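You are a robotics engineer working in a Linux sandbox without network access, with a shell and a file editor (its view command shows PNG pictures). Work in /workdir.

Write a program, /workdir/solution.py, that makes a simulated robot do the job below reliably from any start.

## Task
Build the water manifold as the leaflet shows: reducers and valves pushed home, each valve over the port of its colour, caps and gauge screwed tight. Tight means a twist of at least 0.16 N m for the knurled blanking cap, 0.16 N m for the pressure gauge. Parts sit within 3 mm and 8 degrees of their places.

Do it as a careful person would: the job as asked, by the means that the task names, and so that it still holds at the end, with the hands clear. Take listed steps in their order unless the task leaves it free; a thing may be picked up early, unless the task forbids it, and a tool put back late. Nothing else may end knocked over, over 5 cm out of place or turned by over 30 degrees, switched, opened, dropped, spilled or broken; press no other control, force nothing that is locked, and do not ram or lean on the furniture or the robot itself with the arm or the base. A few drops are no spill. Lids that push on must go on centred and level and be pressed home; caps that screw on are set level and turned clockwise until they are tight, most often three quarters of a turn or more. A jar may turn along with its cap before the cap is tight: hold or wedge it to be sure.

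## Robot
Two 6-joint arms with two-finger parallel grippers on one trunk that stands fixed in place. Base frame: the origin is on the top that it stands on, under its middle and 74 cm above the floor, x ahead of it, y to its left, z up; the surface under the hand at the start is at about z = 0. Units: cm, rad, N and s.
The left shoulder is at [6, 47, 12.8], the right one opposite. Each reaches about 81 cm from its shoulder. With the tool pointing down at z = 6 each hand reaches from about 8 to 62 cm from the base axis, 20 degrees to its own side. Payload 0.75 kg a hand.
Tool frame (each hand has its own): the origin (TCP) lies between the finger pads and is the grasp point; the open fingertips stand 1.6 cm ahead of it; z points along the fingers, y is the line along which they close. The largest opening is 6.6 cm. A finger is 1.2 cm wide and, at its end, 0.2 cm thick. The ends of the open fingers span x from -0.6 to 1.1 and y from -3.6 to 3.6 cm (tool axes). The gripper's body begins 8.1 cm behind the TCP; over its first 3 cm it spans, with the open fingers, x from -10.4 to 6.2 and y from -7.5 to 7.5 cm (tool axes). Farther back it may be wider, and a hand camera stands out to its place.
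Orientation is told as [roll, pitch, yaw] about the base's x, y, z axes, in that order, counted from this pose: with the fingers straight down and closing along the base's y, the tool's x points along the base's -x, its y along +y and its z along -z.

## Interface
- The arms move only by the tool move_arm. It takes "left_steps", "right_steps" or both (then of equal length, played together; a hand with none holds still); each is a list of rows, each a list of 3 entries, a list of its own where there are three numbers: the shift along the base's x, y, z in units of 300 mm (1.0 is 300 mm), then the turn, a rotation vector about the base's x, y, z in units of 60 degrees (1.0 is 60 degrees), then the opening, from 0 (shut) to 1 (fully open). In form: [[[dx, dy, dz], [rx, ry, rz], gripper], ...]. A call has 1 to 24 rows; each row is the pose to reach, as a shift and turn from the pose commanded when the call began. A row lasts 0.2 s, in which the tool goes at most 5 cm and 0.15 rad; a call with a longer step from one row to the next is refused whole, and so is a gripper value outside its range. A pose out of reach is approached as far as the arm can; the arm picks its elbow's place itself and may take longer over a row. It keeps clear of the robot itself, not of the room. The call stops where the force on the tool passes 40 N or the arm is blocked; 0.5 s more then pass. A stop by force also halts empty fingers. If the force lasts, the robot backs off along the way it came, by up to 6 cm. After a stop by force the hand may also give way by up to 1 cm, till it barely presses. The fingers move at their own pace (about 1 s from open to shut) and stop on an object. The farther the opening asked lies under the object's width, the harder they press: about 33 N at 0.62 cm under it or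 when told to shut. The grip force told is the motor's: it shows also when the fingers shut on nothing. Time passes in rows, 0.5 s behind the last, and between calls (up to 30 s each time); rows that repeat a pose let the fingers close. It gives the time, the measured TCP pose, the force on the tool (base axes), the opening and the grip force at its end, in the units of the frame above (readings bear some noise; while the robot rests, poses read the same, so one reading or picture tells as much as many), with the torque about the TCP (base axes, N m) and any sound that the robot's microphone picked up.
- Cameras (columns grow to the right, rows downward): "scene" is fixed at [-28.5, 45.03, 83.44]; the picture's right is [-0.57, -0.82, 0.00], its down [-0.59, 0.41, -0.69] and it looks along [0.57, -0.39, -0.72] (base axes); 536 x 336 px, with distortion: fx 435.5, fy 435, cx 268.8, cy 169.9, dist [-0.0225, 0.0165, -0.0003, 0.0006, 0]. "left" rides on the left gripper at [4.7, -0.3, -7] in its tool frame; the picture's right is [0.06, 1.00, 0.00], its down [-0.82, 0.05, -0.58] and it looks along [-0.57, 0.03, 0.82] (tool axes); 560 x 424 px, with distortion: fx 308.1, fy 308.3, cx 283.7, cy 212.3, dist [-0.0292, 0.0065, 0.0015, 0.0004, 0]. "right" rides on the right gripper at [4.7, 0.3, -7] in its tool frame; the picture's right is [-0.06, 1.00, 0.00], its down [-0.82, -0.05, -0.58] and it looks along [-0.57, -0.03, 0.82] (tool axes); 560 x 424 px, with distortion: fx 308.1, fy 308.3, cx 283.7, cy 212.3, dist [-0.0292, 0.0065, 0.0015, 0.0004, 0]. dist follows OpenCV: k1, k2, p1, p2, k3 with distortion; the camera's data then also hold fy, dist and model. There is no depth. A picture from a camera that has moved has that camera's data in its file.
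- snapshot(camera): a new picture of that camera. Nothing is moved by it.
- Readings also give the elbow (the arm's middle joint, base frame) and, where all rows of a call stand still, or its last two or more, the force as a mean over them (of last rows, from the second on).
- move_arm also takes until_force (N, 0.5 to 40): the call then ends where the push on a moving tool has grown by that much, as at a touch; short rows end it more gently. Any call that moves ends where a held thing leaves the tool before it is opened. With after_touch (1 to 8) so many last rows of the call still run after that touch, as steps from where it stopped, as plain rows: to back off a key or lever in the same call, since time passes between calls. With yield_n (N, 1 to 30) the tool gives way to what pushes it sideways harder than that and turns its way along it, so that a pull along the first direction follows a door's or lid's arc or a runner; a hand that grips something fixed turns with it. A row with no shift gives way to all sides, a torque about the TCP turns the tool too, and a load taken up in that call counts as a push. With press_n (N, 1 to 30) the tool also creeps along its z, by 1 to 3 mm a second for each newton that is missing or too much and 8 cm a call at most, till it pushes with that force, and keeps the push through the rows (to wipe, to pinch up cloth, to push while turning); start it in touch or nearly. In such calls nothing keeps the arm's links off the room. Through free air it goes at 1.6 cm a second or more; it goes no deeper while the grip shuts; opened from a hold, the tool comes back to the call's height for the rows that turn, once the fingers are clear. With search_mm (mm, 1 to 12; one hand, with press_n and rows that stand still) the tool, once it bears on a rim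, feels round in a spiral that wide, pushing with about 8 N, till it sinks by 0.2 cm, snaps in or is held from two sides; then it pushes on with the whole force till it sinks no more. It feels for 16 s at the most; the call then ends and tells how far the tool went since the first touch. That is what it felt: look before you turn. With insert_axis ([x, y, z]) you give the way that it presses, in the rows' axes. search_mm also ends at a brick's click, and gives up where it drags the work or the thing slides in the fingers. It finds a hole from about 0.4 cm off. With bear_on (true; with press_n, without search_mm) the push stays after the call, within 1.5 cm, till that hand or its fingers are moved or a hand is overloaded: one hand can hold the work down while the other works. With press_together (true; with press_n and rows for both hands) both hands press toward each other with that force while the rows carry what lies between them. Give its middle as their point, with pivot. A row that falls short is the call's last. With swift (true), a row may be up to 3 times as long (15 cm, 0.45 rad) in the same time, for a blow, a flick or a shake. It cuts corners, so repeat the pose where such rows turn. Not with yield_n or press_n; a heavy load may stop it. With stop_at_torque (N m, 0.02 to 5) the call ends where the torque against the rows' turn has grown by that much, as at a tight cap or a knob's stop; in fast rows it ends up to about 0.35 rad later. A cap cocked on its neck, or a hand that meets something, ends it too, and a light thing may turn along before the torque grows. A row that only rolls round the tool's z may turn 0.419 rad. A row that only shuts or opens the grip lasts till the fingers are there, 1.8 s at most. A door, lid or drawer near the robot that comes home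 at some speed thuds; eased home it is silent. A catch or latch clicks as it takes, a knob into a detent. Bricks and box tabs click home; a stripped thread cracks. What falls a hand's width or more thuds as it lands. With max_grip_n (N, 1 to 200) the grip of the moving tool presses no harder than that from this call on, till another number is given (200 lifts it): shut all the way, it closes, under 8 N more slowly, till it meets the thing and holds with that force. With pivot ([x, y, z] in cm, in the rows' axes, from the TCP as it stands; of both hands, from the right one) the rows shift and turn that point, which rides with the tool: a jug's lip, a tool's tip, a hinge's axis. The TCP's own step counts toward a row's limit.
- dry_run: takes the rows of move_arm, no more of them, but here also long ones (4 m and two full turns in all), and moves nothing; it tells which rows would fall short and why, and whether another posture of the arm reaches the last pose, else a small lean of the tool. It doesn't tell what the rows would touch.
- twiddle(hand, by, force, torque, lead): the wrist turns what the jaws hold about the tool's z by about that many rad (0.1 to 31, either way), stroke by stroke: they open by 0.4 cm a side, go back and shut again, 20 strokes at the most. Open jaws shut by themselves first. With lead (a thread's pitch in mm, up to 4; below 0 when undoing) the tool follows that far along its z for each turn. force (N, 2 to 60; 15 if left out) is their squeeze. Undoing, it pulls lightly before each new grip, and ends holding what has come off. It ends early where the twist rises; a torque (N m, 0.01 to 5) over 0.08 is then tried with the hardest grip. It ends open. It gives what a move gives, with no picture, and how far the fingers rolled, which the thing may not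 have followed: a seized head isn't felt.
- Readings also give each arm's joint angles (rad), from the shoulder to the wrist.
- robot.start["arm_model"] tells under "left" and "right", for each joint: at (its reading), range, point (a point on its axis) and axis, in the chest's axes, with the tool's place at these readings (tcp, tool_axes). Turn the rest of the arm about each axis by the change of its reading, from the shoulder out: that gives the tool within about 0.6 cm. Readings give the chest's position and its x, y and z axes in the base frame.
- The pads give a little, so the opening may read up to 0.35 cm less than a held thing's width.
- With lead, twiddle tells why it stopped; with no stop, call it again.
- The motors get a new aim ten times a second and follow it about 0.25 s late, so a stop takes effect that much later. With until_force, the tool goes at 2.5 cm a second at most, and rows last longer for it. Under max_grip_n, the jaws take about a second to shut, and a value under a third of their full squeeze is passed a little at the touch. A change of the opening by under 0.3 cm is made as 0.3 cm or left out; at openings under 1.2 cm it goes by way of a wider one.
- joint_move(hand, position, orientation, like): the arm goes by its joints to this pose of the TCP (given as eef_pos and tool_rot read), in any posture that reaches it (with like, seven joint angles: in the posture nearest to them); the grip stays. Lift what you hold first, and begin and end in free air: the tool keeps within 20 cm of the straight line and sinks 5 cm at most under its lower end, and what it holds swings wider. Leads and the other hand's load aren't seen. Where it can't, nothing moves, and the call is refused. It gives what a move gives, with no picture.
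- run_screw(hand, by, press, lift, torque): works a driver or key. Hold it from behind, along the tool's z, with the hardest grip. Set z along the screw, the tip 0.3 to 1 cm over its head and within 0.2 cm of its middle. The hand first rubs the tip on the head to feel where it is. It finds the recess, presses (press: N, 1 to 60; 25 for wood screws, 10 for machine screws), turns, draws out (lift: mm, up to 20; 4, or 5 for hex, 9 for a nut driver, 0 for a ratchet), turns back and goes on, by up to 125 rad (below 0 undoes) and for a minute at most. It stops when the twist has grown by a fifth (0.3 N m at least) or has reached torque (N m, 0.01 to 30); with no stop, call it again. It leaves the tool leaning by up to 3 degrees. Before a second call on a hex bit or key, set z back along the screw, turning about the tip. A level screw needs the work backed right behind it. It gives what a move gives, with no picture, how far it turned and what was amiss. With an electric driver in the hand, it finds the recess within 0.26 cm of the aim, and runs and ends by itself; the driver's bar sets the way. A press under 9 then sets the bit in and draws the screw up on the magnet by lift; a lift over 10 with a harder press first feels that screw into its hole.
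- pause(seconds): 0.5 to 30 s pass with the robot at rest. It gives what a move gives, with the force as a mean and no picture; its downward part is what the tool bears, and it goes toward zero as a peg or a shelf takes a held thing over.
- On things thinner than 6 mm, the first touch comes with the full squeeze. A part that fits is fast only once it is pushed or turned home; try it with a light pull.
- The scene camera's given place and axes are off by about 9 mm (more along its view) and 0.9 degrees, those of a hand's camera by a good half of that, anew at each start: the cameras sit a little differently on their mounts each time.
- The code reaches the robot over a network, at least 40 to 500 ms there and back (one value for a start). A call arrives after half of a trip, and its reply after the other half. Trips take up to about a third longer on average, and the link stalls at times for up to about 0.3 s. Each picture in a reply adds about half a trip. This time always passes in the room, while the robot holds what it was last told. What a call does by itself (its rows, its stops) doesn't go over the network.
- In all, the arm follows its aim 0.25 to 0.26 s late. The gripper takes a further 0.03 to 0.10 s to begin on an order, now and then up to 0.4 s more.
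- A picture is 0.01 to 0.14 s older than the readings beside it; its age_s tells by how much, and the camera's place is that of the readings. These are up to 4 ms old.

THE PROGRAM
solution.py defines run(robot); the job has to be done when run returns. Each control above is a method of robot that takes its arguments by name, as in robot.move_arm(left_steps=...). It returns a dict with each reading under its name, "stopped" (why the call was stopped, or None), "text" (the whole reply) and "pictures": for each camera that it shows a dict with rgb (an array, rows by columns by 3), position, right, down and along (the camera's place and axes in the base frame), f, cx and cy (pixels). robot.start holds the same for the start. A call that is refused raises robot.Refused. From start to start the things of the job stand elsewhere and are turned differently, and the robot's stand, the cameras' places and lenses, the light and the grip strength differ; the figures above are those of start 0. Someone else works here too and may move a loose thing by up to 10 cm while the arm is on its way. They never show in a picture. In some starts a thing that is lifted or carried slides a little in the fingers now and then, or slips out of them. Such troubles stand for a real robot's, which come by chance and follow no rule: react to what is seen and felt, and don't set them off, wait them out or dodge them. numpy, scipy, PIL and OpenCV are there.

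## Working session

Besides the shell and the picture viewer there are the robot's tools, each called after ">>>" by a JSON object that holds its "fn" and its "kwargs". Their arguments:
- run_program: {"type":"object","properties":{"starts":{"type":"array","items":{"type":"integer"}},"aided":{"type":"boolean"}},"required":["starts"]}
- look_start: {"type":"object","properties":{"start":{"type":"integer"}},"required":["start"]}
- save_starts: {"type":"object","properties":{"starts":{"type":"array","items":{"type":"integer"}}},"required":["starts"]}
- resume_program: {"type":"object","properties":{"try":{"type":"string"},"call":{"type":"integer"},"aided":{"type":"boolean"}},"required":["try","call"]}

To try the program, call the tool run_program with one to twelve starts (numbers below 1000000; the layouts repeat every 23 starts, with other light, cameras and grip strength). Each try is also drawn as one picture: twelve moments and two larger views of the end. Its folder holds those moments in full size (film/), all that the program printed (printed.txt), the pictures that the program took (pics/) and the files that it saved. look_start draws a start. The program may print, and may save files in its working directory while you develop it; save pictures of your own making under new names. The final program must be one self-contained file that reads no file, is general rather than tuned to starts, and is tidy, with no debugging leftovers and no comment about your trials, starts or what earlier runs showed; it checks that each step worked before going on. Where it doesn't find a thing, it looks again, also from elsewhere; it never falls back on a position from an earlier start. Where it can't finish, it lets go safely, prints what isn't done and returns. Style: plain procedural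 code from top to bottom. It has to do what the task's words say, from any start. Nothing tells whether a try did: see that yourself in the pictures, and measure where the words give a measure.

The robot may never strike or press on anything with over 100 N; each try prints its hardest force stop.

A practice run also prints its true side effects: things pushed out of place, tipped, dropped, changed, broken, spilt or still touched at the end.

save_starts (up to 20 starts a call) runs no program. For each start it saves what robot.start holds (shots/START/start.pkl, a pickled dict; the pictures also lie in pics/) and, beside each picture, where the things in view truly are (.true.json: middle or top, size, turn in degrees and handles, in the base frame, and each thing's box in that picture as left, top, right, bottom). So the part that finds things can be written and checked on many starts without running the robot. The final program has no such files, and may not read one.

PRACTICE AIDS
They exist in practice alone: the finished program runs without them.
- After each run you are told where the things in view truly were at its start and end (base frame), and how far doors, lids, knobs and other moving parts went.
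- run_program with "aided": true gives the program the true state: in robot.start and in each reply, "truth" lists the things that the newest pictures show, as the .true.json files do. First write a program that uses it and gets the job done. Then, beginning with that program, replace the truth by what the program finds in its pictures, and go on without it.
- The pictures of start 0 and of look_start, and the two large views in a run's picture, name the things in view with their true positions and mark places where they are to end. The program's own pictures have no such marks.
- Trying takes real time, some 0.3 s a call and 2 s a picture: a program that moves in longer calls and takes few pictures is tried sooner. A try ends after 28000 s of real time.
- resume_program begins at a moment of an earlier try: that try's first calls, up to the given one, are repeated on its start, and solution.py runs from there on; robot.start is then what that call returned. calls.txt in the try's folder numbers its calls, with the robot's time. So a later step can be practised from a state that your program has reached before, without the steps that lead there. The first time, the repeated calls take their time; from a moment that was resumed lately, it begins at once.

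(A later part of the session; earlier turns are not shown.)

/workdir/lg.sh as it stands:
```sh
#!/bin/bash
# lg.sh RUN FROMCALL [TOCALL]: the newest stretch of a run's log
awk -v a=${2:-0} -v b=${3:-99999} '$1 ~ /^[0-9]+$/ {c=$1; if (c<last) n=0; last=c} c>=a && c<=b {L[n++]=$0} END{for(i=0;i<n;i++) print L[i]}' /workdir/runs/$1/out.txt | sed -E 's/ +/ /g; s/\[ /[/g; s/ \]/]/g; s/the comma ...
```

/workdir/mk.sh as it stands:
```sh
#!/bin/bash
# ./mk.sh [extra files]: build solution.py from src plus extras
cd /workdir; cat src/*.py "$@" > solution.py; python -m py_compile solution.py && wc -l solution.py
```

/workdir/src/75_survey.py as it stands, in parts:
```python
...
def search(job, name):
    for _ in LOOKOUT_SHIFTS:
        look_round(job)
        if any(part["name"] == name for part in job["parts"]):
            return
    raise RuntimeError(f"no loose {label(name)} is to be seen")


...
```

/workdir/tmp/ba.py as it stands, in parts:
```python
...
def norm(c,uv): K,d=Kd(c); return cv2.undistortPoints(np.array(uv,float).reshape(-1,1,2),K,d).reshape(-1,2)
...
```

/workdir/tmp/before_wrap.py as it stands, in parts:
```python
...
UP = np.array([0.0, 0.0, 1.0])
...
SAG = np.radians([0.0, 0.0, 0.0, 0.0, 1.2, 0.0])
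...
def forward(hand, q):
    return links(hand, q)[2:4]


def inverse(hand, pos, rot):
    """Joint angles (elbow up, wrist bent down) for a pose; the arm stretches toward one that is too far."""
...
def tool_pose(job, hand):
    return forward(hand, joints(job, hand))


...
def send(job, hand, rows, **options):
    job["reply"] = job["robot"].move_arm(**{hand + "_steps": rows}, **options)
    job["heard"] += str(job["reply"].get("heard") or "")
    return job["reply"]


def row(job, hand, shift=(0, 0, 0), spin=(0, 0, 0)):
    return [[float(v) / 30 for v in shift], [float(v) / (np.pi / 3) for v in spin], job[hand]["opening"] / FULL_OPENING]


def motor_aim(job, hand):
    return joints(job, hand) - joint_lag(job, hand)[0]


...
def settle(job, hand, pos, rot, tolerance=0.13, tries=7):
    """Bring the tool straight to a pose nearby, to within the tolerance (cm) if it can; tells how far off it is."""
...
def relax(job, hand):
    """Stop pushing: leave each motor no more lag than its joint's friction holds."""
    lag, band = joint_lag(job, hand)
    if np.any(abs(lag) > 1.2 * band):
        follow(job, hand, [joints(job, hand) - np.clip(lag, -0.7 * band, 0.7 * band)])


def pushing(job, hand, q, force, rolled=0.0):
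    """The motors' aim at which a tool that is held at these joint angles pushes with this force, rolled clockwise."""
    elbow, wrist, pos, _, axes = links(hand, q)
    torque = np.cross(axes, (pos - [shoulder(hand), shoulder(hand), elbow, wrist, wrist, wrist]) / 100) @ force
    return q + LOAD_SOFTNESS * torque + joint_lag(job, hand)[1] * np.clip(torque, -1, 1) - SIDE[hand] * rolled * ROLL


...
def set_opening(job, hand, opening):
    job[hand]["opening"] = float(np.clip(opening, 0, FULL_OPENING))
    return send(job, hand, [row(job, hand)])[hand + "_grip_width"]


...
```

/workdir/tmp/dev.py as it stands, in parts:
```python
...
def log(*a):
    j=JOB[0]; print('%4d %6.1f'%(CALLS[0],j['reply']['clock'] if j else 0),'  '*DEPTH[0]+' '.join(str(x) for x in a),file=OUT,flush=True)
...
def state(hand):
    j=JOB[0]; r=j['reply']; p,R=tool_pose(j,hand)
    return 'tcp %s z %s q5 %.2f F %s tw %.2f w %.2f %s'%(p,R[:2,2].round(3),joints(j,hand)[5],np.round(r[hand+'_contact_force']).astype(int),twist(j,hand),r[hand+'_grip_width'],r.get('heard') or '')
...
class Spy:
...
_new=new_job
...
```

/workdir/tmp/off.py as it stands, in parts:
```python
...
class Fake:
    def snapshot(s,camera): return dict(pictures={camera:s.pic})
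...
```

```bash
cd /workdir && grep -l "PUSH tips reducer blue left False" runs/04*/out.txt; grep -l "598 1285.9" runs/04*/out.txt; f=$(grep -l "PUSH tips reducer blue left False" runs/04*/out.txt); r=$(basename $(dirname $f)); W=170 ./lg.sh $r 470 503 | grep -E 'PUSH|reply|nudge|settle|strain'| cut -c1-170; grep -E "PUSH.*blue" $f | tail -4 | sed -E 's/ +/ /g' | cut -c1-170; echo; r=$(basename $(dirname $(grep -l "598 1285.9" runs/04*/out.txt))); W=170 ./lg.sh $r 215 245 | grep -E 'PUSH|reply|nudge|settle|strain|enter'| cut -c1-170
```

```text
runs/042_start32/out.txt
runs/040_start13/out.txt
 472 854.0 settle left [27.71 13.18 14.12] 0.110 8 -> 0.089 [5] tcp [27.75 13.23 14.01] z [0. -0.] q5 1.01 F [-1 2 3] tw 0.02 w 1.37 
 473 855.0 nudge [27.71 13.18 13.02] tcp [27.83 13.21 13.18] z [0.01 -0.01] q5 1.01 F [1 -2 4] tw -0.00 w 1.37 
 474 859.0 strain left 16rows -> True [1] tcp [27.47 13.15 11.57] z [-0.02 0.02] q5 1.00 F [0 -1 0] tw -0.09 w 1.37 
 475 859.0 PUSH work reducer blue left True tcp [27.47 13.15 11.57] z [-0.02 0.02] q5 1.00 F [0 -1 0] tw -0.09 w 1.37 | (8.9, 2, -81.0)
 476 863.1 strain left 16rows -> True [1] tcp [27.75 13.22 11.41] z [0. -0.] q5 1.00 F [-2 4 12] tw -0.03 w 1.37 
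 477 863.1 PUSH work reducer blue left True tcp [27.75 13.22 11.41] z [0. -0.] q5 1.00 F [-2 4 12] tw -0.03 w 1.37 | (8.8, 1, -79.0)
 478 867.0 strain left 16rows -> True [1] tcp [27.84 13.16 10.99] z [0.01 -0.01] q5 1.00 F [-1 -3 15] tw 0.02 w 1.37 
 479 867.0 PUSH work reducer blue left True tcp [27.84 13.16 10.99] z [0.01 -0.01] q5 1.00 F [-1 -3 15] tw 0.02 w 1.37 | (8.8, 2, -79.0)
 480 870.9 strain left 16rows -> True [1] tcp [27.81 13.17 10.82] z [0.01 -0.] q5 1.00 F [0 -1 15] tw -0.04 w 1.37 
 481 870.9 PUSH work reducer blue left True tcp [27.81 13.17 10.82] z [0.01 -0.] q5 1.00 F [0 -1 15] tw -0.04 w 1.37 | (8.8, 1, -78.0)
 484 874.9 settle left [27.74 13.1 14.79] 1.500 3 -> 0.098 [1] tcp [27.77 13.09 14.95] z [0. -0.] q5 1.01 F [0 0 -7] tw 0.02 w 3.56 
 491 883.5 settle left [27.9 13.15 12.2] -> 0.104 [2] tcp [27.85 13.23 12.15] z [0. -0.] q5 0.99 F [0 -1 6] tw 0.01 w 2.38 
 493 887.7 strain left 11rows -> True [1] tcp [27.8 13.18 10.6] z [0.01 -0.] q5 1.00 F [3 -2 19] tw -0.02 w 1.69 
 494 887.7 PUSH tips reducer blue left True tcp [27.8 13.18 10.6] z [0.01 -0.] q5 1.00 F [3 -2 19] tw -0.02 w 1.69 | (8.8, 0, -79.0)
 495 887.7 reply: stopped in row 5 (left hand): the held thing left the tool; 
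 495 889.6 strain left 11rows -> False [1] tcp [27.82 13.2 10.77] z [0. 0.] q5 1.00 F [-2 3 0] tw -0.01 w 1.55 
 496 889.6 PUSH tips reducer blue left False tcp [27.82 13.2 10.77] z [0. 0.] q5 1.00 F [-2 3 0] tw -0.01 w 1.55 | (8.8, 1, -79.0)
 498 892.9 settle left [27.76 13.19 16.77] 1.500 3 -> 0.225 [1] tcp [27.94 13.05 16.82] z [0. 0.] q5 1.00 F [1 -1 -8] tw 0.04 w 3.13 
 496 889.6 PUSH tips reducer blue left False tcp [27.82 13.2 10.77] z [0. 0.] q5 1.00 F [-2 3 0] tw -0.01 w 1.55 | (8.8, 1, -79.0)
 796 1412.6 PUSH work blue blue left True tcp [27.77 13.17 16.26] z [-0. 0.01] q5 1.01 F [1 1 4] tw 0.00 w 2.56 | (13.9, 1, -94.0)
 798 1416.7 PUSH work blue blue left True tcp [27.69 13.18 15.72] z [-0. -0.] q5 1.02 F [-2 3 9] tw -0.02 w 2.56 | (13.7, 2, -97.0)
 800 1420.6 PUSH work blue blue left True tcp [27.83 13.19 15.29] z [ 0. -0.01] q5 0.99 F [-1 1 7] tw -0.18 w 2.56 snap | (13.4, 2, -98.0)

 215 530.5 settle right [33.48 -6.28 28.19] 1.500 3 -> 0.406 [1] tcp [33.88 -6.24 28.17] z [-0.29 0.62] q5 1.85 F [2 2 -5] tw 0.02 w 3.83 
 216 534.4 > enter left yellow
 222 546.2 settle left [28.91 8.61 13.99] 0.110 8 -> 0.053 [3] tcp [28.94 8.64 14.01] z [0.01 0.] q5 1.02 F [-7 12 1] tw 0.01 w 1.35 
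 223 547.7 nudge [28.91 8.61 12.89] tcp [29.04 8.55 13.25] z [0.02 -0.01] q5 1.03 F [1 -1 5] tw 0.01 w 1.35 
 224 566.4 < enter [28.69 8.63 7.32]
 225 570.5 strain left 15rows -> True [1] tcp [29.06 8.62 11.22] z [0.01 -0.01] q5 1.01 F [-3 4 18] tw 0.00 w 1.35 
 226 570.5 PUSH work reducer yellow left True tcp [29.06 8.62 11.22] z [0.01 -0.01] q5 1.01 F [-3 4 18] tw 0.00 w 1.35 | (8.8, 1, -102.0)
 227 575.2 strain left 15rows -> True [1] tcp [29.03 8.65 11.18] z [0. -0.01] q5 1.01 F [1 -2 22] tw 0.01 w 1.35 
 228 575.2 PUSH work reducer yellow left True tcp [29.03 8.65 11.18] z [0. -0.01] q5 1.01 F [1 -2 22] tw 0.01 w 1.35 | (8.7, 0, -101.0)
 229 579.9 strain left 15rows -> True [1] tcp [28.9 8.61 10.72] z [-0. -0.] q5 0.99 F [-2 4 17] tw -0.20 w 1.37 
 230 579.9 PUSH work reducer yellow left True tcp [28.9 8.61 10.72] z [-0. -0.] q5 0.99 F [-2 4 17] tw -0.20 w 1.37 | (8.7, 0, -101.0)
 231 584.5 strain left 15rows -> True [1] tcp [29.03 8.65 10.69] z [0.01 -0.] q5 0.99 F [-1 0 25] tw -0.20 w 1.37 
 232 584.5 PUSH work reducer yellow left True tcp [29.03 8.65 10.69] z [0.01 -0.] q5 0.99 F [-1 0 25] tw -0.20 w 1.37 | (8.7, 0, -101.0)
 233 589.2 strain left 15rows -> True [1] tcp [28.99 8.62 10.69] z [0. -0.01] q5 0.99 F [-4 6 20] tw -0.17 w 1.37 
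 234 589.2 PUSH work reducer yellow left True tcp [28.99 8.62 10.69] z [0. -0.01] q5 0.99 F [-4 6 20] tw -0.17 w 1.37 | (8.7, 0, -101.0)
 237 595.0 settle left [29.04 8.83 14.59] 1.500 3 -> 0.151 [1] tcp [29.14 8.72 14.55] z [-0. -0.01] q5 1.00 F [0 0 -8] tw 0.01 w 3.56 
```

```bash
cd /workdir; cat > tmp/r1.py <<'E'
def run(robot):
    job=JOB[0]=_new(Spy(robot)); h='left'; job[h]['opening']=0.0
    def show(tag):
        s=job['robot'].snapshot(camera=h); t=truth_of('reducer',np.array([18,16,8.8]))
        log(tag,state(h),job['reply'][h+'_moment'],'|',t and (t['centre'],t['tilt'],t['yaw']))
    show('start')
    pos,rot=tool_pose(job,h)
    for force in (13,16,19,22,22,25,28,31):
        q=inverse(h,np.r_[pos[:2],tool_pose(job,h)[0][2]-0.5],rot)
        ramp=[pushing(job,h,q,-force*s*UP) for s in (0.4,0.7)]
        wig=[pushing(job,h,q,-force*UP,0.1*k) for k in (0,1,2,1,0,-1,-2,-1,0,1,1,0,0)]
        ok=_strain0(job,h,ramp+wig); show('F%d %s'%(force,ok))
        if 'snap' in job['heard']: break
        _strain0(job,h,[pushing(job,h,q,-force*0.4*UP)])
E
grep -n "^_strain" tmp/*.py | head -3; sed -i '1i _strain0=strain' tmp/r1.py; cat > tmp/x2.py <<'E'
def truth_of(name,near):
    return min([t for t in TRUTH[0] if name in t['name']],key=lambda t:np.linalg.norm(np.array(t['centre'])-near),default=None)
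E
./mk.sh tmp/dev.py tmp/x2.py tmp/r1.py
```

```text
tmp/e.py:13:_strain=strain
1981 solution.py
```

>>> {"fn": "resume_program", "kwargs": {"try": "044_start107", "call": 335, "aided": true}}

```text
start 107: the program ran to its end; ended at 704 s after 12 calls; force stops 0; side effects: manifold stem3 is still touched; picture: runs/045_start107/film.png
truly, at the start (base frame, cm): copper reducer middle [9.0, 24.9, 1.1], turned 15.0 degrees; blue valve middle [14.9, -17.6, 1.2], turned -73.0 degrees; knurled blanking cap middle [29.5, 26.3, 0.8], turned 121.0 degrees; copper reducer middle [12.9, 33.8, 1.1], turned 14.0 degrees; green valve middle [5.8, -24.3, 1.2], turned -32.0 degrees; knurled blanking cap middle [22.2, 37.0, 0.8], turned 34.0 degrees; copper reducer middle [27.6, 3.1, 1.1], turned 126.0 degrees; yellow valve middle [36.4, 7.7, 1.2], turned 42.0 degrees; knurled blanking cap middle [38.2, -1.2, 0.8], turned -12.0 degrees; copper reducer middle [6.4, 12.8, 1.1], turned -132.0 degrees; red valve middle [26.0, -15.6, 1.2], turned -179.0 degrees; knurled blanking cap middle [28.8, -4.7, 0.8], turned -141.0 degrees; pressure gauge middle [36.1, 25.8, 1.6], turned 97.0 degrees; sink trap carton middle [58.0, -36.0, 5.0], turned -97.0 degrees
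truly, at the end (base frame, cm): copper reducer middle [9.0, 24.9, 1.1], turned 15.0 degrees; blue valve middle [14.9, -17.6, 1.2], turned -73.0 degrees; knurled blanking cap middle [29.5, 26.3, 0.8], turned 121.0 degrees; copper reducer middle [18.0, 23.0, 8.7], turned -102.0 degrees; green valve middle [5.8, -24.3, 1.2], turned -32.0 degrees; knurled blanking cap middle [22.2, 37.0, 0.8], turned 34.0 degrees; copper reducer middle [18.0, 16.0, 8.7], turned 168.0 degrees; yellow valve middle [36.4, 7.7, 1.2], turned 42.0 degrees; knurled blanking cap middle [38.2, -1.2, 0.8], turned -12.0 degrees; copper reducer middle [6.4, 12.8, 1.1], turned -132.0 degrees; red valve middle [26.0, -15.6, 1.2], turned -179.0 degrees; knurled blanking cap middle [28.8, -4.7, 0.8], turned -141.0 degrees; pressure gauge middle [18.0, -5.0, 6.6], turned -55.0 degrees; leaflet middle [55.5, 5.8, 13.3], turned -88.0 degrees; sink trap carton middle [58.0, -36.0, 5.0], turned -97.0 degrees
```

```bash
cd /workdir; cat runs/045_start107/out.txt | grep -v strain | sed -E 's/ +/ /g' | cut -c1-200
```

```text
 1 685.2 start tcp [17.13 15.35 13.47] z [-0.04 -0.06] q5 1.20 F [ 1 -1 6] tw -0.02 w 1.36 [0.3, 0.08, -0.04] | ([17.9, 15.9, 10.5], 1, -177.0)
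 3 689.1 F13 True tcp [16.91 15.47 12.23] z [-0.05 -0.04] q5 1.18 F [-1 -1 1] tw -0.13 w 1.36 [-0.05, -0.03, -0.13] | ([17.9, 16.0, 9.3], 3, 173.0)
 6 694.1 F16 True tcp [17.14 15.49 11.5 ] z [-0.05 -0.05] q5 1.19 F [ 1 -5 24] tw -0.14 w 1.36 [0.16, -0.2, -0.14] | ([18.0, 16.0, 8.8], 0, 169.0)
 9 699.2 F19 True tcp [17.19 15.43 11.31] z [-0.04 -0.06] q5 1.18 F [-2 2 25] tw -0.07 w 1.36 [0.06, -0.03, -0.07] | ([18.1, 16.0, 8.8], 1, 168.0)
 10 699.2 reply: None snap
 12 704.0 F22 True tcp [17.21 15.42 11.17] z [-0.03 -0.07] q5 1.16 F [-1 2 38] tw -0.30 w 1.36 [0.7, 0.09, -0.33] | ([18.0, 16.0, 8.7], 0, 168.0)
```

```bash
cd /workdir && cat > tmp/ps.py <<'E'
import re,glob,sys,collections
for d in sorted(glob.glob('/workdir/runs/'+sys.argv[1])):
    S=collections.OrderedDict()
    for l in open(d+'/out.txt'):
        m=re.search(r'PUSH (\w+) (\w+) (\w+) (\w+) (\w+).*tw (\S+).*\| \((\S+),',l)
        if m: S.setdefault((m.group(2)=='reducer',m.group(3)),[]).append(m.group(1)[0]+('!' if 'snap' in l else ''))
    print(d.split('/')[-1][2:],' '.join(('R' if k[0] else 'V')+':'+''.join(v) for k,v in S.items()))
E
python tmp/ps.py '04[12]_*'
```

```text
1_start0 R:ww! R:wwww! R:w! R:wwww! V:ww! V:ww! V:w! V:ww!
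1_start1 R:ww! R:w R:ww! R:ww! V:ww!
1_start13 R:ww! R:ww! R:ww! R:ww! V:ww! V:ww! V:ww! V:ww!
1_start15 R:ww! R:ww! R:ww! R:w! V:ww! V:ww! V:ww! V:ww!
1_start18 R:www! R:ww! R:ww! R:www! V:w! V:ww! V:w! V:w!
1_start19 R:ww! R:ww! R:w R:wwww! V:ww! V:w! V:w! V:ww!
1_start20 R:ww! R:ww! R:www! R:ww! V:w! V:w! V:w! V:ww!
1_start21 R:wwwwt! R:w! R:ww! R:ww! V:ww! V:ww! V:w! V:ww!
1_start22 R:ww! R:ww! R:ww! R:wwwwt! V:ww! V:ww! V:ww! V:ww!
1_start3 R:ww! R:ww! R:www! R:ww! V:ww! V:ww! V:w! V:ww!
1_start7 R:ww! R:ww! R:w! R:w! V:ww! V:ww! V:w! V:ww!
1_start8 R:ww! R:wwwwtt! R:wwww! R:ww! V:ww! V:w! V:ww! V:w!
2_start24 R:ww! R:ww! R:ww! R:ww! V:ww! V:ww! V:ww! V:ww!
2_start25 R:wwww! R:wwww! R:ww! R:ww! V:ww! V:ww! V:ww! V:ww!
2_start27 R:ww! R:wwww! R:ww! R:wwwwt! V:ww! V:ww! V:ww! V:w!
2_start28 R:ww! R:ww! R:wwww! R:ww! V:ww! V:ww! V:ww! V:ww!
2_start29 R:ww! R:ww! R:ww! R:ww! V:ww! V:ww! V:ww! V:ww!
2_start32 R:wwwwtt R:ww! R:wwww! R:ww! V:www! V:ww! V:w! V:ww!
2_start33 R:ww! R:ww! R:ww! R:wwww! V:ww! V:ww! V:ww! V:w!
2_start34 R:ww! R:www! R:ww! R:ww! V:ww! V:ww! V:ww! V:ww!
2_start35 R:ww! R:ww! R:w! R:wwww! V:ww! V:ww! V:w! V:ww!
2_start37 R:www! R:ww! R:ww! R:ww! V:ww! V:ww! V:ww! V:ww!
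2_start39 R:ww! R:ww! R:ww! R:wwww! V:ww! V:ww! V:ww! V:ww!
2_start40 R:ww! R:ww! R:ww! R:www! V:ww! V:ww! V:w! V:w!
```

```bash
cd /workdir && cat > tmp/ps2.py <<'E'
import re,glob,sys,collections
out=[]
for d in sorted(glob.glob('/workdir/runs/'+sys.argv[1])):
    S=collections.OrderedDict()
    for l in open(d+'/out.txt'):
        m=re.search(r'PUSH (\w+) (\w+) (\w+) (\w+) (\w+) tcp \[(.*?)\].*F \[(.*?)\] tw (\S+).*\| \((\S+), (\d+), (\S+)\)',l)
        if m and m.group(2)=='reducer':
            S.setdefault(m.group(3)+m.group(4)[0],[]).append('%s%.1f/%s(%s)F%s,%s%s'%(m.group(1)[0],float(m.group(6).split()[2]),m.group(9),m.group(10),m.group(7).split()[2],m.group(8),'!' if 'snap' in l else ''))
    for k,v in S.items(): out.append((len(v),d.split('/')[-1][-2:],k,' '.join(v)))
for o in sorted(out):
    if o[0]>2: print(*o[1:])
for o in [o for o in out if o[0]==2][::4]: print(*o[1:])
E
python tmp/ps2.py '04[12]_*'
```

```text
18 bluel w11.5/8.9(2)F-1,-0.03 w11.1/8.8(0)F15,0.02 w10.8/8.7(0)F14,-0.17!
18 redr w11.2/8.8(1)F13,-0.02 w10.8/8.8(1)F10,-0.04 w10.8/8.7(0)F9,-0.27!
20 yellowr w11.4/8.8(1)F1,0.01 w10.9/8.8(2)F12,-0.03 w10.7/8.7(0)F9,-0.26!
34 greenr w11.9/8.8(2)F0,0.01 w11.8/8.8(1)F8,-0.01 w10.7/8.7(0)F10,-0.22!
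37 bluel w11.7/9.0(2)F0,0.01 w11.3/8.8(2)F13,0.00 w10.6/8.7(0)F10,-0.19!
40 redr w11.3/8.8(1)F4,-0.04 w10.9/8.8(0)F11,-0.00 w10.7/8.7(0)F15,-0.19!
t3 yellowr w11.4/8.8(1)F6,0.00 w11.1/8.8(2)F15,-0.05 w10.8/8.7(0)F9,-0.22!
19 redr w11.4/8.8(1)F1,-0.01 w10.9/8.8(1)F16,-0.09 w10.9/8.8(1)F12,-0.05 w10.8/8.7(0)F13,-0.30!
25 bluel w11.6/8.9(2)F0,0.01 w11.4/8.8(2)F11,0.04 w10.9/8.8(1)F13,0.00 w10.7/8.7(0)F13,-0.29!
25 greenl w11.4/8.8(1)F0,-0.06 w11.0/8.8(2)F10,0.00 w10.8/8.8(1)F13,-0.08 w10.7/8.7(0)F15,-0.20!
27 greenl w11.6/8.9(2)F-1,-0.04 w11.3/8.8(0)F15,0.04 w11.0/8.8(1)F11,0.06 w10.7/8.7(0)F19,-0.21!
28 yellowl w11.3/8.9(2)F1,-0.05 w11.1/8.8(1)F12,0.01 w10.8/8.8(1)F10,0.00 w10.7/8.7(0)F13,-0.18!
32 yellowr w11.6/8.8(1)F2,-0.04 w11.1/8.8(0)F17,-0.02 w10.9/8.8(1)F10,-0.05 w10.7/8.7(0)F14,-0.16!
33 redr w11.5/8.8(1)F4,-0.02 w11.4/8.8(1)F17,0.01 w11.3/8.8(0)F14,-0.05 w10.7/8.7(0)F16,-0.21!
35 redr w11.2/8.8(1)F9,0.01 w11.1/8.8(1)F14,0.01 w10.8/8.8(1)F10,-0.06 w10.7/8.7(0)F13,-0.19!
39 redr w11.4/8.8(1)F5,-0.03 w11.3/8.8(1)F14,-0.02 w11.0/8.8(1)F15,-0.00 w10.8/8.7(0)F9,-0.27!
t0 greenl w11.3/8.8(1)F17,0.05 w11.3/8.8(1)F14,-0.02 w11.1/8.8(1)F14,0.00 w10.7/8.7(0)F15,-0.19!
t0 redr w11.8/8.8(1)F2,0.03 w11.5/8.8(1)F12,0.07 w10.9/8.8(2)F14,0.03 w10.8/8.7(0)F16,-0.19!
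t8 yellowl w11.6/8.9(2)F1,0.01 w11.2/8.8(1)F14,-0.05 w10.8/8.8(1)F13,0.01 w10.7/8.7(0)F15,-0.27!
21 bluel w11.8/8.9(2)F0,-0.06 w11.6/8.8(2)F15,0.02 w11.4/8.8(2)F14,0.02 w11.0/8.8(1)F15,-0.01 t10.6/8.7(0)F16,-0.03!
22 redr w11.9/9.0(2)F0,-0.01 w11.6/8.8(1)F11,-0.05 w11.2/8.8(1)F17,0.07 w10.9/8.8(1)F15,0.02 t10.7/8.7(0)F13,0.01!
27 redr w11.8/8.8(1)F7,-0.04 w11.7/8.8(1)F12,0.01 w11.3/8.8(0)F13,-0.01 w10.9/8.8(1)F15,-0.01 t10.6/8.7(0)F13,-0.00!
32 bluel w11.6/8.9(2)F0,-0.09 w11.4/8.8(1)F12,-0.03 w11.0/8.8(2)F15,0.02 w10.8/8.8(1)F15,-0.04 t10.6/8.8(0)F19,-0.02 t10.8/8.8(1)F0,-0.01
t8 greenl w11.7/9.0(2)F1,-0.04 w11.5/8.8(1)F13,-0.07 w11.2/8.8(1)F12,-0.02 w10.8/8.8(2)F12,-0.06 t10.7/8.8(0)F18,-0.02 t10.6/8.7(0)F19,0.02!
t0 bluel w11.6/8.8(2)F1,-0.01 w10.9/8.7(0)F2,-0.09!
13 bluel w11.6/9.1(2)F0,0.01 w10.8/8.7(0)F8,-0.19!
15 bluel w11.8/9.4(3)F0,0.00 w11.0/8.7(0)F5,-0.21!
18 yellowl w11.4/8.8(2)F0,-0.03 w10.7/8.7(0)F10,-0.27!
20 greenl w11.6/8.8(2)F0,-0.02 w10.8/8.7(0)F13,-0.16!
22 bluel w11.6/8.8(1)F-1,0.00 w10.7/8.7(0)F15,-0.22!
t3 greenl w11.5/8.8(1)F-1,0.03 w10.7/8.7(0)F10,-0.27!
t8 bluel w12.0/9.2(1)F0,-0.06 w11.1/8.7(0)F4,-0.16!
24 yellowr w11.5/8.8(1)F1,-0.05 w10.8/8.7(0)F11,-0.20!
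27 bluel w11.9/9.1(2)F0,-0.08 w11.1/8.7(0)F4,-0.13!
28 redr w11.2/8.8(1)F-2,-0.05 w10.7/8.7(0)F10,-0.22!
29 redr w11.2/8.8(1)F0,-0.07 w10.7/8.7(0)F9,-0.23!
33 greenl w11.7/8.8(1)F0,-0.06 w10.9/8.7(0)F3,-0.13!
34 redr w11.7/8.8(1)F1,-0.05 w10.8/8.7(0)F4,-0.13!
37 yellowl w11.4/8.8(2)F0,-0.04 w10.7/8.7(0)F15,-0.24!
39 yellowr w11.4/8.8(1)F8,-0.01 w10.7/8.7(0)F13,-0.17!
```

```bash
cd /workdir && cat > tmp/r1.py <<'E'
_strain0=strain
def run(robot):
    job=JOB[0]=_new(Spy(robot)); h='left'; job[h]['opening']=0.0
    def show(tag):
        s=job['robot'].snapshot(camera=h); t=truth_of('reducer',np.array([18,16,8.8]))
        log(tag,state(h),'|',t and (t['centre'][2],t['tilt'])); return t['centre'][2]
    show('start')
    pos,rot=tool_pose(job,h)
    def wiggle(**o):
        axis=forward(h,motor_aim(job,h)-SAG)[1][:,2]; d=o.pop('dz',0)
        return send(job,h,[row(job,h,[0,0,-d],0.1*k*axis) for k in (0,0,1,2,1,0,-1,-2,-1,0,1,1,0,0)],**o)
    def down():
        for force in (8,8):
            q=inverse(h,np.r_[pos[:2],max(tool_pose(job,h)[0][2]-0.9,11.4)],rot)
            _strain0(job,h,[pushing(job,h,q,-force*UP,0.1*k) for k in (0,1,2,1,0,-1,-2,-1,0,0)]); show('down')
    def pull():
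        relax(job,h); set_opening(job,h,3.0); settle(job,h,np.r_[pos[:2]+[.03,.08],11.75],rot); set_opening(job,h,0); q=inverse(h,tool_pose(job,h)[0],rot)
        for f in (4,8,12,16,20,25):
            _strain0(job,h,[pushing(job,h,q,f*UP)]*3)
            if show('pull%d'%f)>8.85: break
        settle(job,h,np.r_[pos[:2],12.6],rot,0.3); return show('out')>8.85
    for variant in 'abab':
        job['heard']=''; down()
        if variant=='a':
            for k in range(12):
                r=wiggle(dz=0.25); show('step')
                if 'snap' in job['heard'] or r['stopped']: break
        else:
            for f in (10,14,18,22,26,30):
                r=wiggle(press_n=f); show('press%d'%f)
                if 'snap' in job['heard']: break
        if not pull(): break
E
./mk.sh tmp/dev.py tmp/x2.py tmp/r1.py
```

```text
1998 solution.py
```

>>> {"fn": "resume_program", "kwargs": {"try": "044_start107", "call": 335, "aided": true}}

```text
start 107: the program ran to its end; ended at 806 s after 94 calls; force stops 0; side effects: manifold stem3 is still touched; picture: runs/046_start107/film.png
truly, at the start (base frame, cm): copper reducer middle [9.0, 24.9, 1.1], turned 15.0 degrees; blue valve middle [14.9, -17.6, 1.2], turned -73.0 degrees; knurled blanking cap middle [29.5, 26.3, 0.8], turned 121.0 degrees; copper reducer middle [12.9, 33.8, 1.1], turned 14.0 degrees; green valve middle [5.8, -24.3, 1.2], turned -32.0 degrees; knurled blanking cap middle [22.2, 37.0, 0.8], turned 34.0 degrees; copper reducer middle [27.6, 3.1, 1.1], turned 126.0 degrees; yellow valve middle [36.4, 7.7, 1.2], turned 42.0 degrees; knurled blanking cap middle [38.2, -1.2, 0.8], turned -12.0 degrees; copper reducer middle [6.4, 12.8, 1.1], turned -132.0 degrees; red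 valve middle [26.0, -15.6, 1.2], turned -179.0 degrees; knurled blanking cap middle [28.8, -4.7, 0.8], turned -141.0 degrees; pressure gauge middle [36.1, 25.8, 1.6], turned 97.0 degrees; sink trap carton middle [58.0, -36.0, 5.0], turned -97.0 degrees
truly, at the end (base frame, cm): copper reducer middle [9.0, 24.9, 1.1], turned 15.0 degrees; blue valve middle [14.9, -17.6, 1.2], turned -73.0 degrees; knurled blanking cap middle [29.5, 26.3, 0.8], turned 121.0 degrees; copper reducer middle [18.0, 23.0, 8.7], turned -102.0 degrees; green valve middle [5.8, -24.3, 1.2], turned -32.0 degrees; knurled blanking cap middle [22.2, 37.0, 0.8], turned 34.0 degrees; copper reducer middle [18.1, 15.9, 9.3], turned -169.0 degrees; yellow valve middle [36.4, 7.7, 1.2], turned 42.0 degrees; knurled blanking cap middle [38.2, -1.2, 0.8], turned -12.0 degrees; copper reducer middle [6.4, 12.8, 1.1], turned -132.0 degrees; red valve middle [26.0, -15.6, 1.2], turned -179.0 degrees; knurled blanking cap middle [28.8, -4.7, 0.8], turned -141.0 degrees; pressure gauge middle [18.0, -5.0, 6.6], turned -55.0 degrees; leaflet middle [55.5, 5.8, 13.3], turned -88.0 degrees; sink trap carton middle [58.0, -36.0, 5.0], turned -97.0 degrees
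```

```bash
cd /workdir; cat runs/046_start107/out.txt | grep -v -E 'strain|settle' | sed -E 's/ +/ /g' | cut -c1-150
```

```text
 1 685.2 start tcp [17.13 15.35 13.47] z [-0.04 -0.06] q5 1.20 F [ 1 -1 6] tw -0.02 w 1.36 | (10.5, 1)
 3 688.3 down tcp [17.05 15.49 12.17] z [-0.05 -0.05] q5 1.19 F [-1 1 1] tw 0.01 w 1.36 | (9.2, 2)
 5 691.4 down tcp [17.17 15.4 11.55] z [-0.04 -0.06] q5 1.19 F [ 2 -6 23] tw -0.04 w 1.36 | (8.8, 0)
 7 695.1 step tcp [17.21 15.39 11.47] z [-0.04 -0.06] q5 1.18 F [ 0 2 23] tw -0.17 w 1.36 | (8.8, 0)
 9 698.8 step tcp [17.22 15.38 11.3 ] z [-0.04 -0.06] q5 1.18 F [ 1 -3 25] tw -0.20 w 1.36 | (8.8, 1)
 10 698.8 reply: None snap
 11 702.5 step tcp [17.26 15.39 11.21] z [-0.03 -0.06] q5 1.16 F [-1 6 27] tw -0.28 w 1.36 snap | (8.7, 0)
 17 708.4 pull4 tcp [17.18 15.46 11.81] z [-0.05 -0.06] q5 1.20 F [ 2 -4 -10] tw 0.16 w 1.36 | (8.7, 0)
 19 709.9 pull8 tcp [17.19 15.43 11.79] z [-0.04 -0.06] q5 1.20 F [ 6 -10 -7] tw -0.01 w 1.36 | (8.7, 0)
 20 709.9 reply: None pop
 21 711.4 pull12 tcp [17.29 15.27 12.53] z [-0.04 -0.08] q5 1.20 F [ -1 4 -11] tw 0.03 w 1.36 pop | (9.4, 3)
 22 711.4 out tcp [17.29 15.27 12.53] z [-0.04 -0.08] q5 1.20 F [ -1 4 -11] tw 0.03 w 1.36 pop | (9.4, 3)
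 24 715.0 down tcp [17.19 15.36 11.89] z [-0.04 -0.06] q5 1.19 F [ 0 3 14] tw -0.06 w 1.36 | (8.8, 1)
 26 717.8 down tcp [17.2 15.35 11.84] z [-0.04 -0.07] q5 1.19 F [ 1 -1 21] tw -0.01 w 1.36 | (8.8, 1)
 28 721.5 press10 tcp [17.2 15.44 11.83] z [-0.04 -0.06] q5 1.18 F [ 0 2 15] tw -0.07 w 1.36 | (8.8, 1)
 30 725.2 press14 tcp [17.21 15.42 11.75] z [-0.04 -0.06] q5 1.18 F [-2 5 18] tw -0.08 w 1.36 | (8.8, 1)
 32 728.9 press18 tcp [17.26 15.35 11.61] z [-0.04 -0.07] q5 1.18 F [ 0 3 21] tw -0.09 w 1.36 | (8.8, 1)
 33 728.9 reply: None snap
 34 732.6 press22 tcp [17.21 15.45 11.18] z [-0.04 -0.07] q5 1.16 F [-1 6 24] tw -0.21 w 1.36 snap | (8.7, 0)
 41 739.8 pull4 tcp [17.12 15.43 11.87] z [-0.05 -0.06] q5 1.19 F [ 1 0 -11] tw 0.05 w 1.36 | (8.7, 0)
 43 741.3 pull8 tcp [17.14 15.46 11.82] z [-0.05 -0.06] q5 1.19 F [ 4 -5 -9] tw -0.02 w 1.36 | (8.7, 0)
 45 742.8 pull12 tcp [17.12 15.45 11.89] z [-0.05 -0.06] q5 1.19 F [ 4 -8 -13] tw 0.00 w 1.36 | (8.7, 0)
 46 742.8 reply: None pop
 47 744.3 pull16 tcp [17.41 15.24 12.99] z [-0.03 -0.09] q5 1.20 F [ -2 8 -11] tw 0.04 w 1.40 pop | (9.7, 4)
 50 746.7 out tcp [17.27 15.26 12.68] z [-0.04 -0.06] q5 1.20 F [-3 10 -2] tw 0.02 w 1.36 | (9.4, 3)
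 52 749.8 down tcp [17.03 15.36 12.04] z [-0.04 -0.06] q5 1.20 F [ 4 -5 19] tw -0.06 w 1.36 | (8.8, 0)
 54 752.7 down tcp [17.21 15.38 11.98] z [-0.04 -0.06] q5 1.19 F [ 0 2 21] tw -0.05 w 1.36 | (8.8, 1)
 56 756.4 step tcp [17.26 15.37 11.78] z [-0.04 -0.07] q5 1.17 F [ 1 2 21] tw -0.10 w 1.36 | (8.8, 2)
 58 760.0 step tcp [17.26 15.37 11.6 ] z [-0.04 -0.07] q5 1.17 F [-2 4 22] tw -0.09 w 1.36 | (8.8, 1)
 60 763.8 step tcp [17.34 15.37 11.37] z [-0.04 -0.07] q5 1.17 F [ 0 3 21] tw -0.08 w 1.36 | (8.8, 1)
 61 763.8 reply: None snap
 62 767.4 step tcp [17.31 15.43 11.17] z [-0.04 -0.07] q5 1.15 F [-2 8 24] tw -0.29 w 1.36 snap | (8.7, 0)
 68 773.5 pull4 tcp [17.16 15.42 11.72] z [-0.04 -0.06] q5 1.19 F [ 4 -8 -7] tw -0.06 w 1.36 | (8.7, 0)
 69 773.5 reply: None pop
 70 775.1 pull8 tcp [17.21 15.31 12.4 ] z [-0.04 -0.07] q5 1.20 F [ 2 0 -8] tw 0.03 w 1.36 pop | (9.3, 2)
 71 775.1 out tcp [17.21 15.31 12.4 ] z [-0.04 -0.07] q5 1.20 F [ 2 0 -8] tw 0.03 w 1.36 pop | (9.3, 2)
 73 778.6 down tcp [17.18 15.39 11.8 ] z [-0.04 -0.06] q5 1.20 F [-1 -1 18] tw -0.06 w 1.36 | (8.8, 1)
 75 781.5 down tcp [17.17 15.38 11.75] z [-0.04 -0.06] q5 1.18 F [-1 4 15] tw -0.04 w 1.36 | (8.8, 1)
 77 785.2 press10 tcp [17.13 15.39 11.68] z [-0.04 -0.05] q5 1.18 F [-2 7 12] tw -0.00 w 1.36 | (8.8, 1)
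 79 788.9 press14 tcp [17.18 15.29 11.65] z [-0.04 -0.06] q5 1.18 F [-2 4 20] tw -0.06 w 1.36 | (8.8, 1)
 81 792.6 press18 tcp [17.27 15.35 11.43] z [-0.03 -0.06] q5 1.18 F [ 0 2 26] tw -0.09 w 1.36 | (8.8, 2)
 82 792.6 reply: None snap
 83 796.3 press22 tcp [17.27 15.41 11.19] z [-0.03 -0.06] q5 1.16 F [-3 9 27] tw -0.24 w 1.36 snap | (8.7, 0)
 89 802.4 pull4 tcp [17.13 15.41 11.66] z [-0.05 -0.06] q5 1.19 F [ 1 1 -6] tw -0.04 w 1.36 | (8.7, 0)
 91 803.9 pull8 tcp [17.13 15.41 11.66] z [-0.05 -0.06] q5 1.19 F [ 1 0 -14] tw -0.03 w 1.36 | (8.7, 0)
 92 803.9 reply: None pop
 93 805.4 pull12 tcp [17.16 15.22 12.33] z [-0.04 -0.07] q5 1.20 F [ 2 2 -7] tw 0.11 w 1.36 pop | (9.3, 3)
 94 805.4 out tcp [17.16 15.22 12.33] z [-0.04 -0.07] q5 1.20 F [ 2 2 -7] tw 0.11 w 1.36 pop | (9.3, 3)
```

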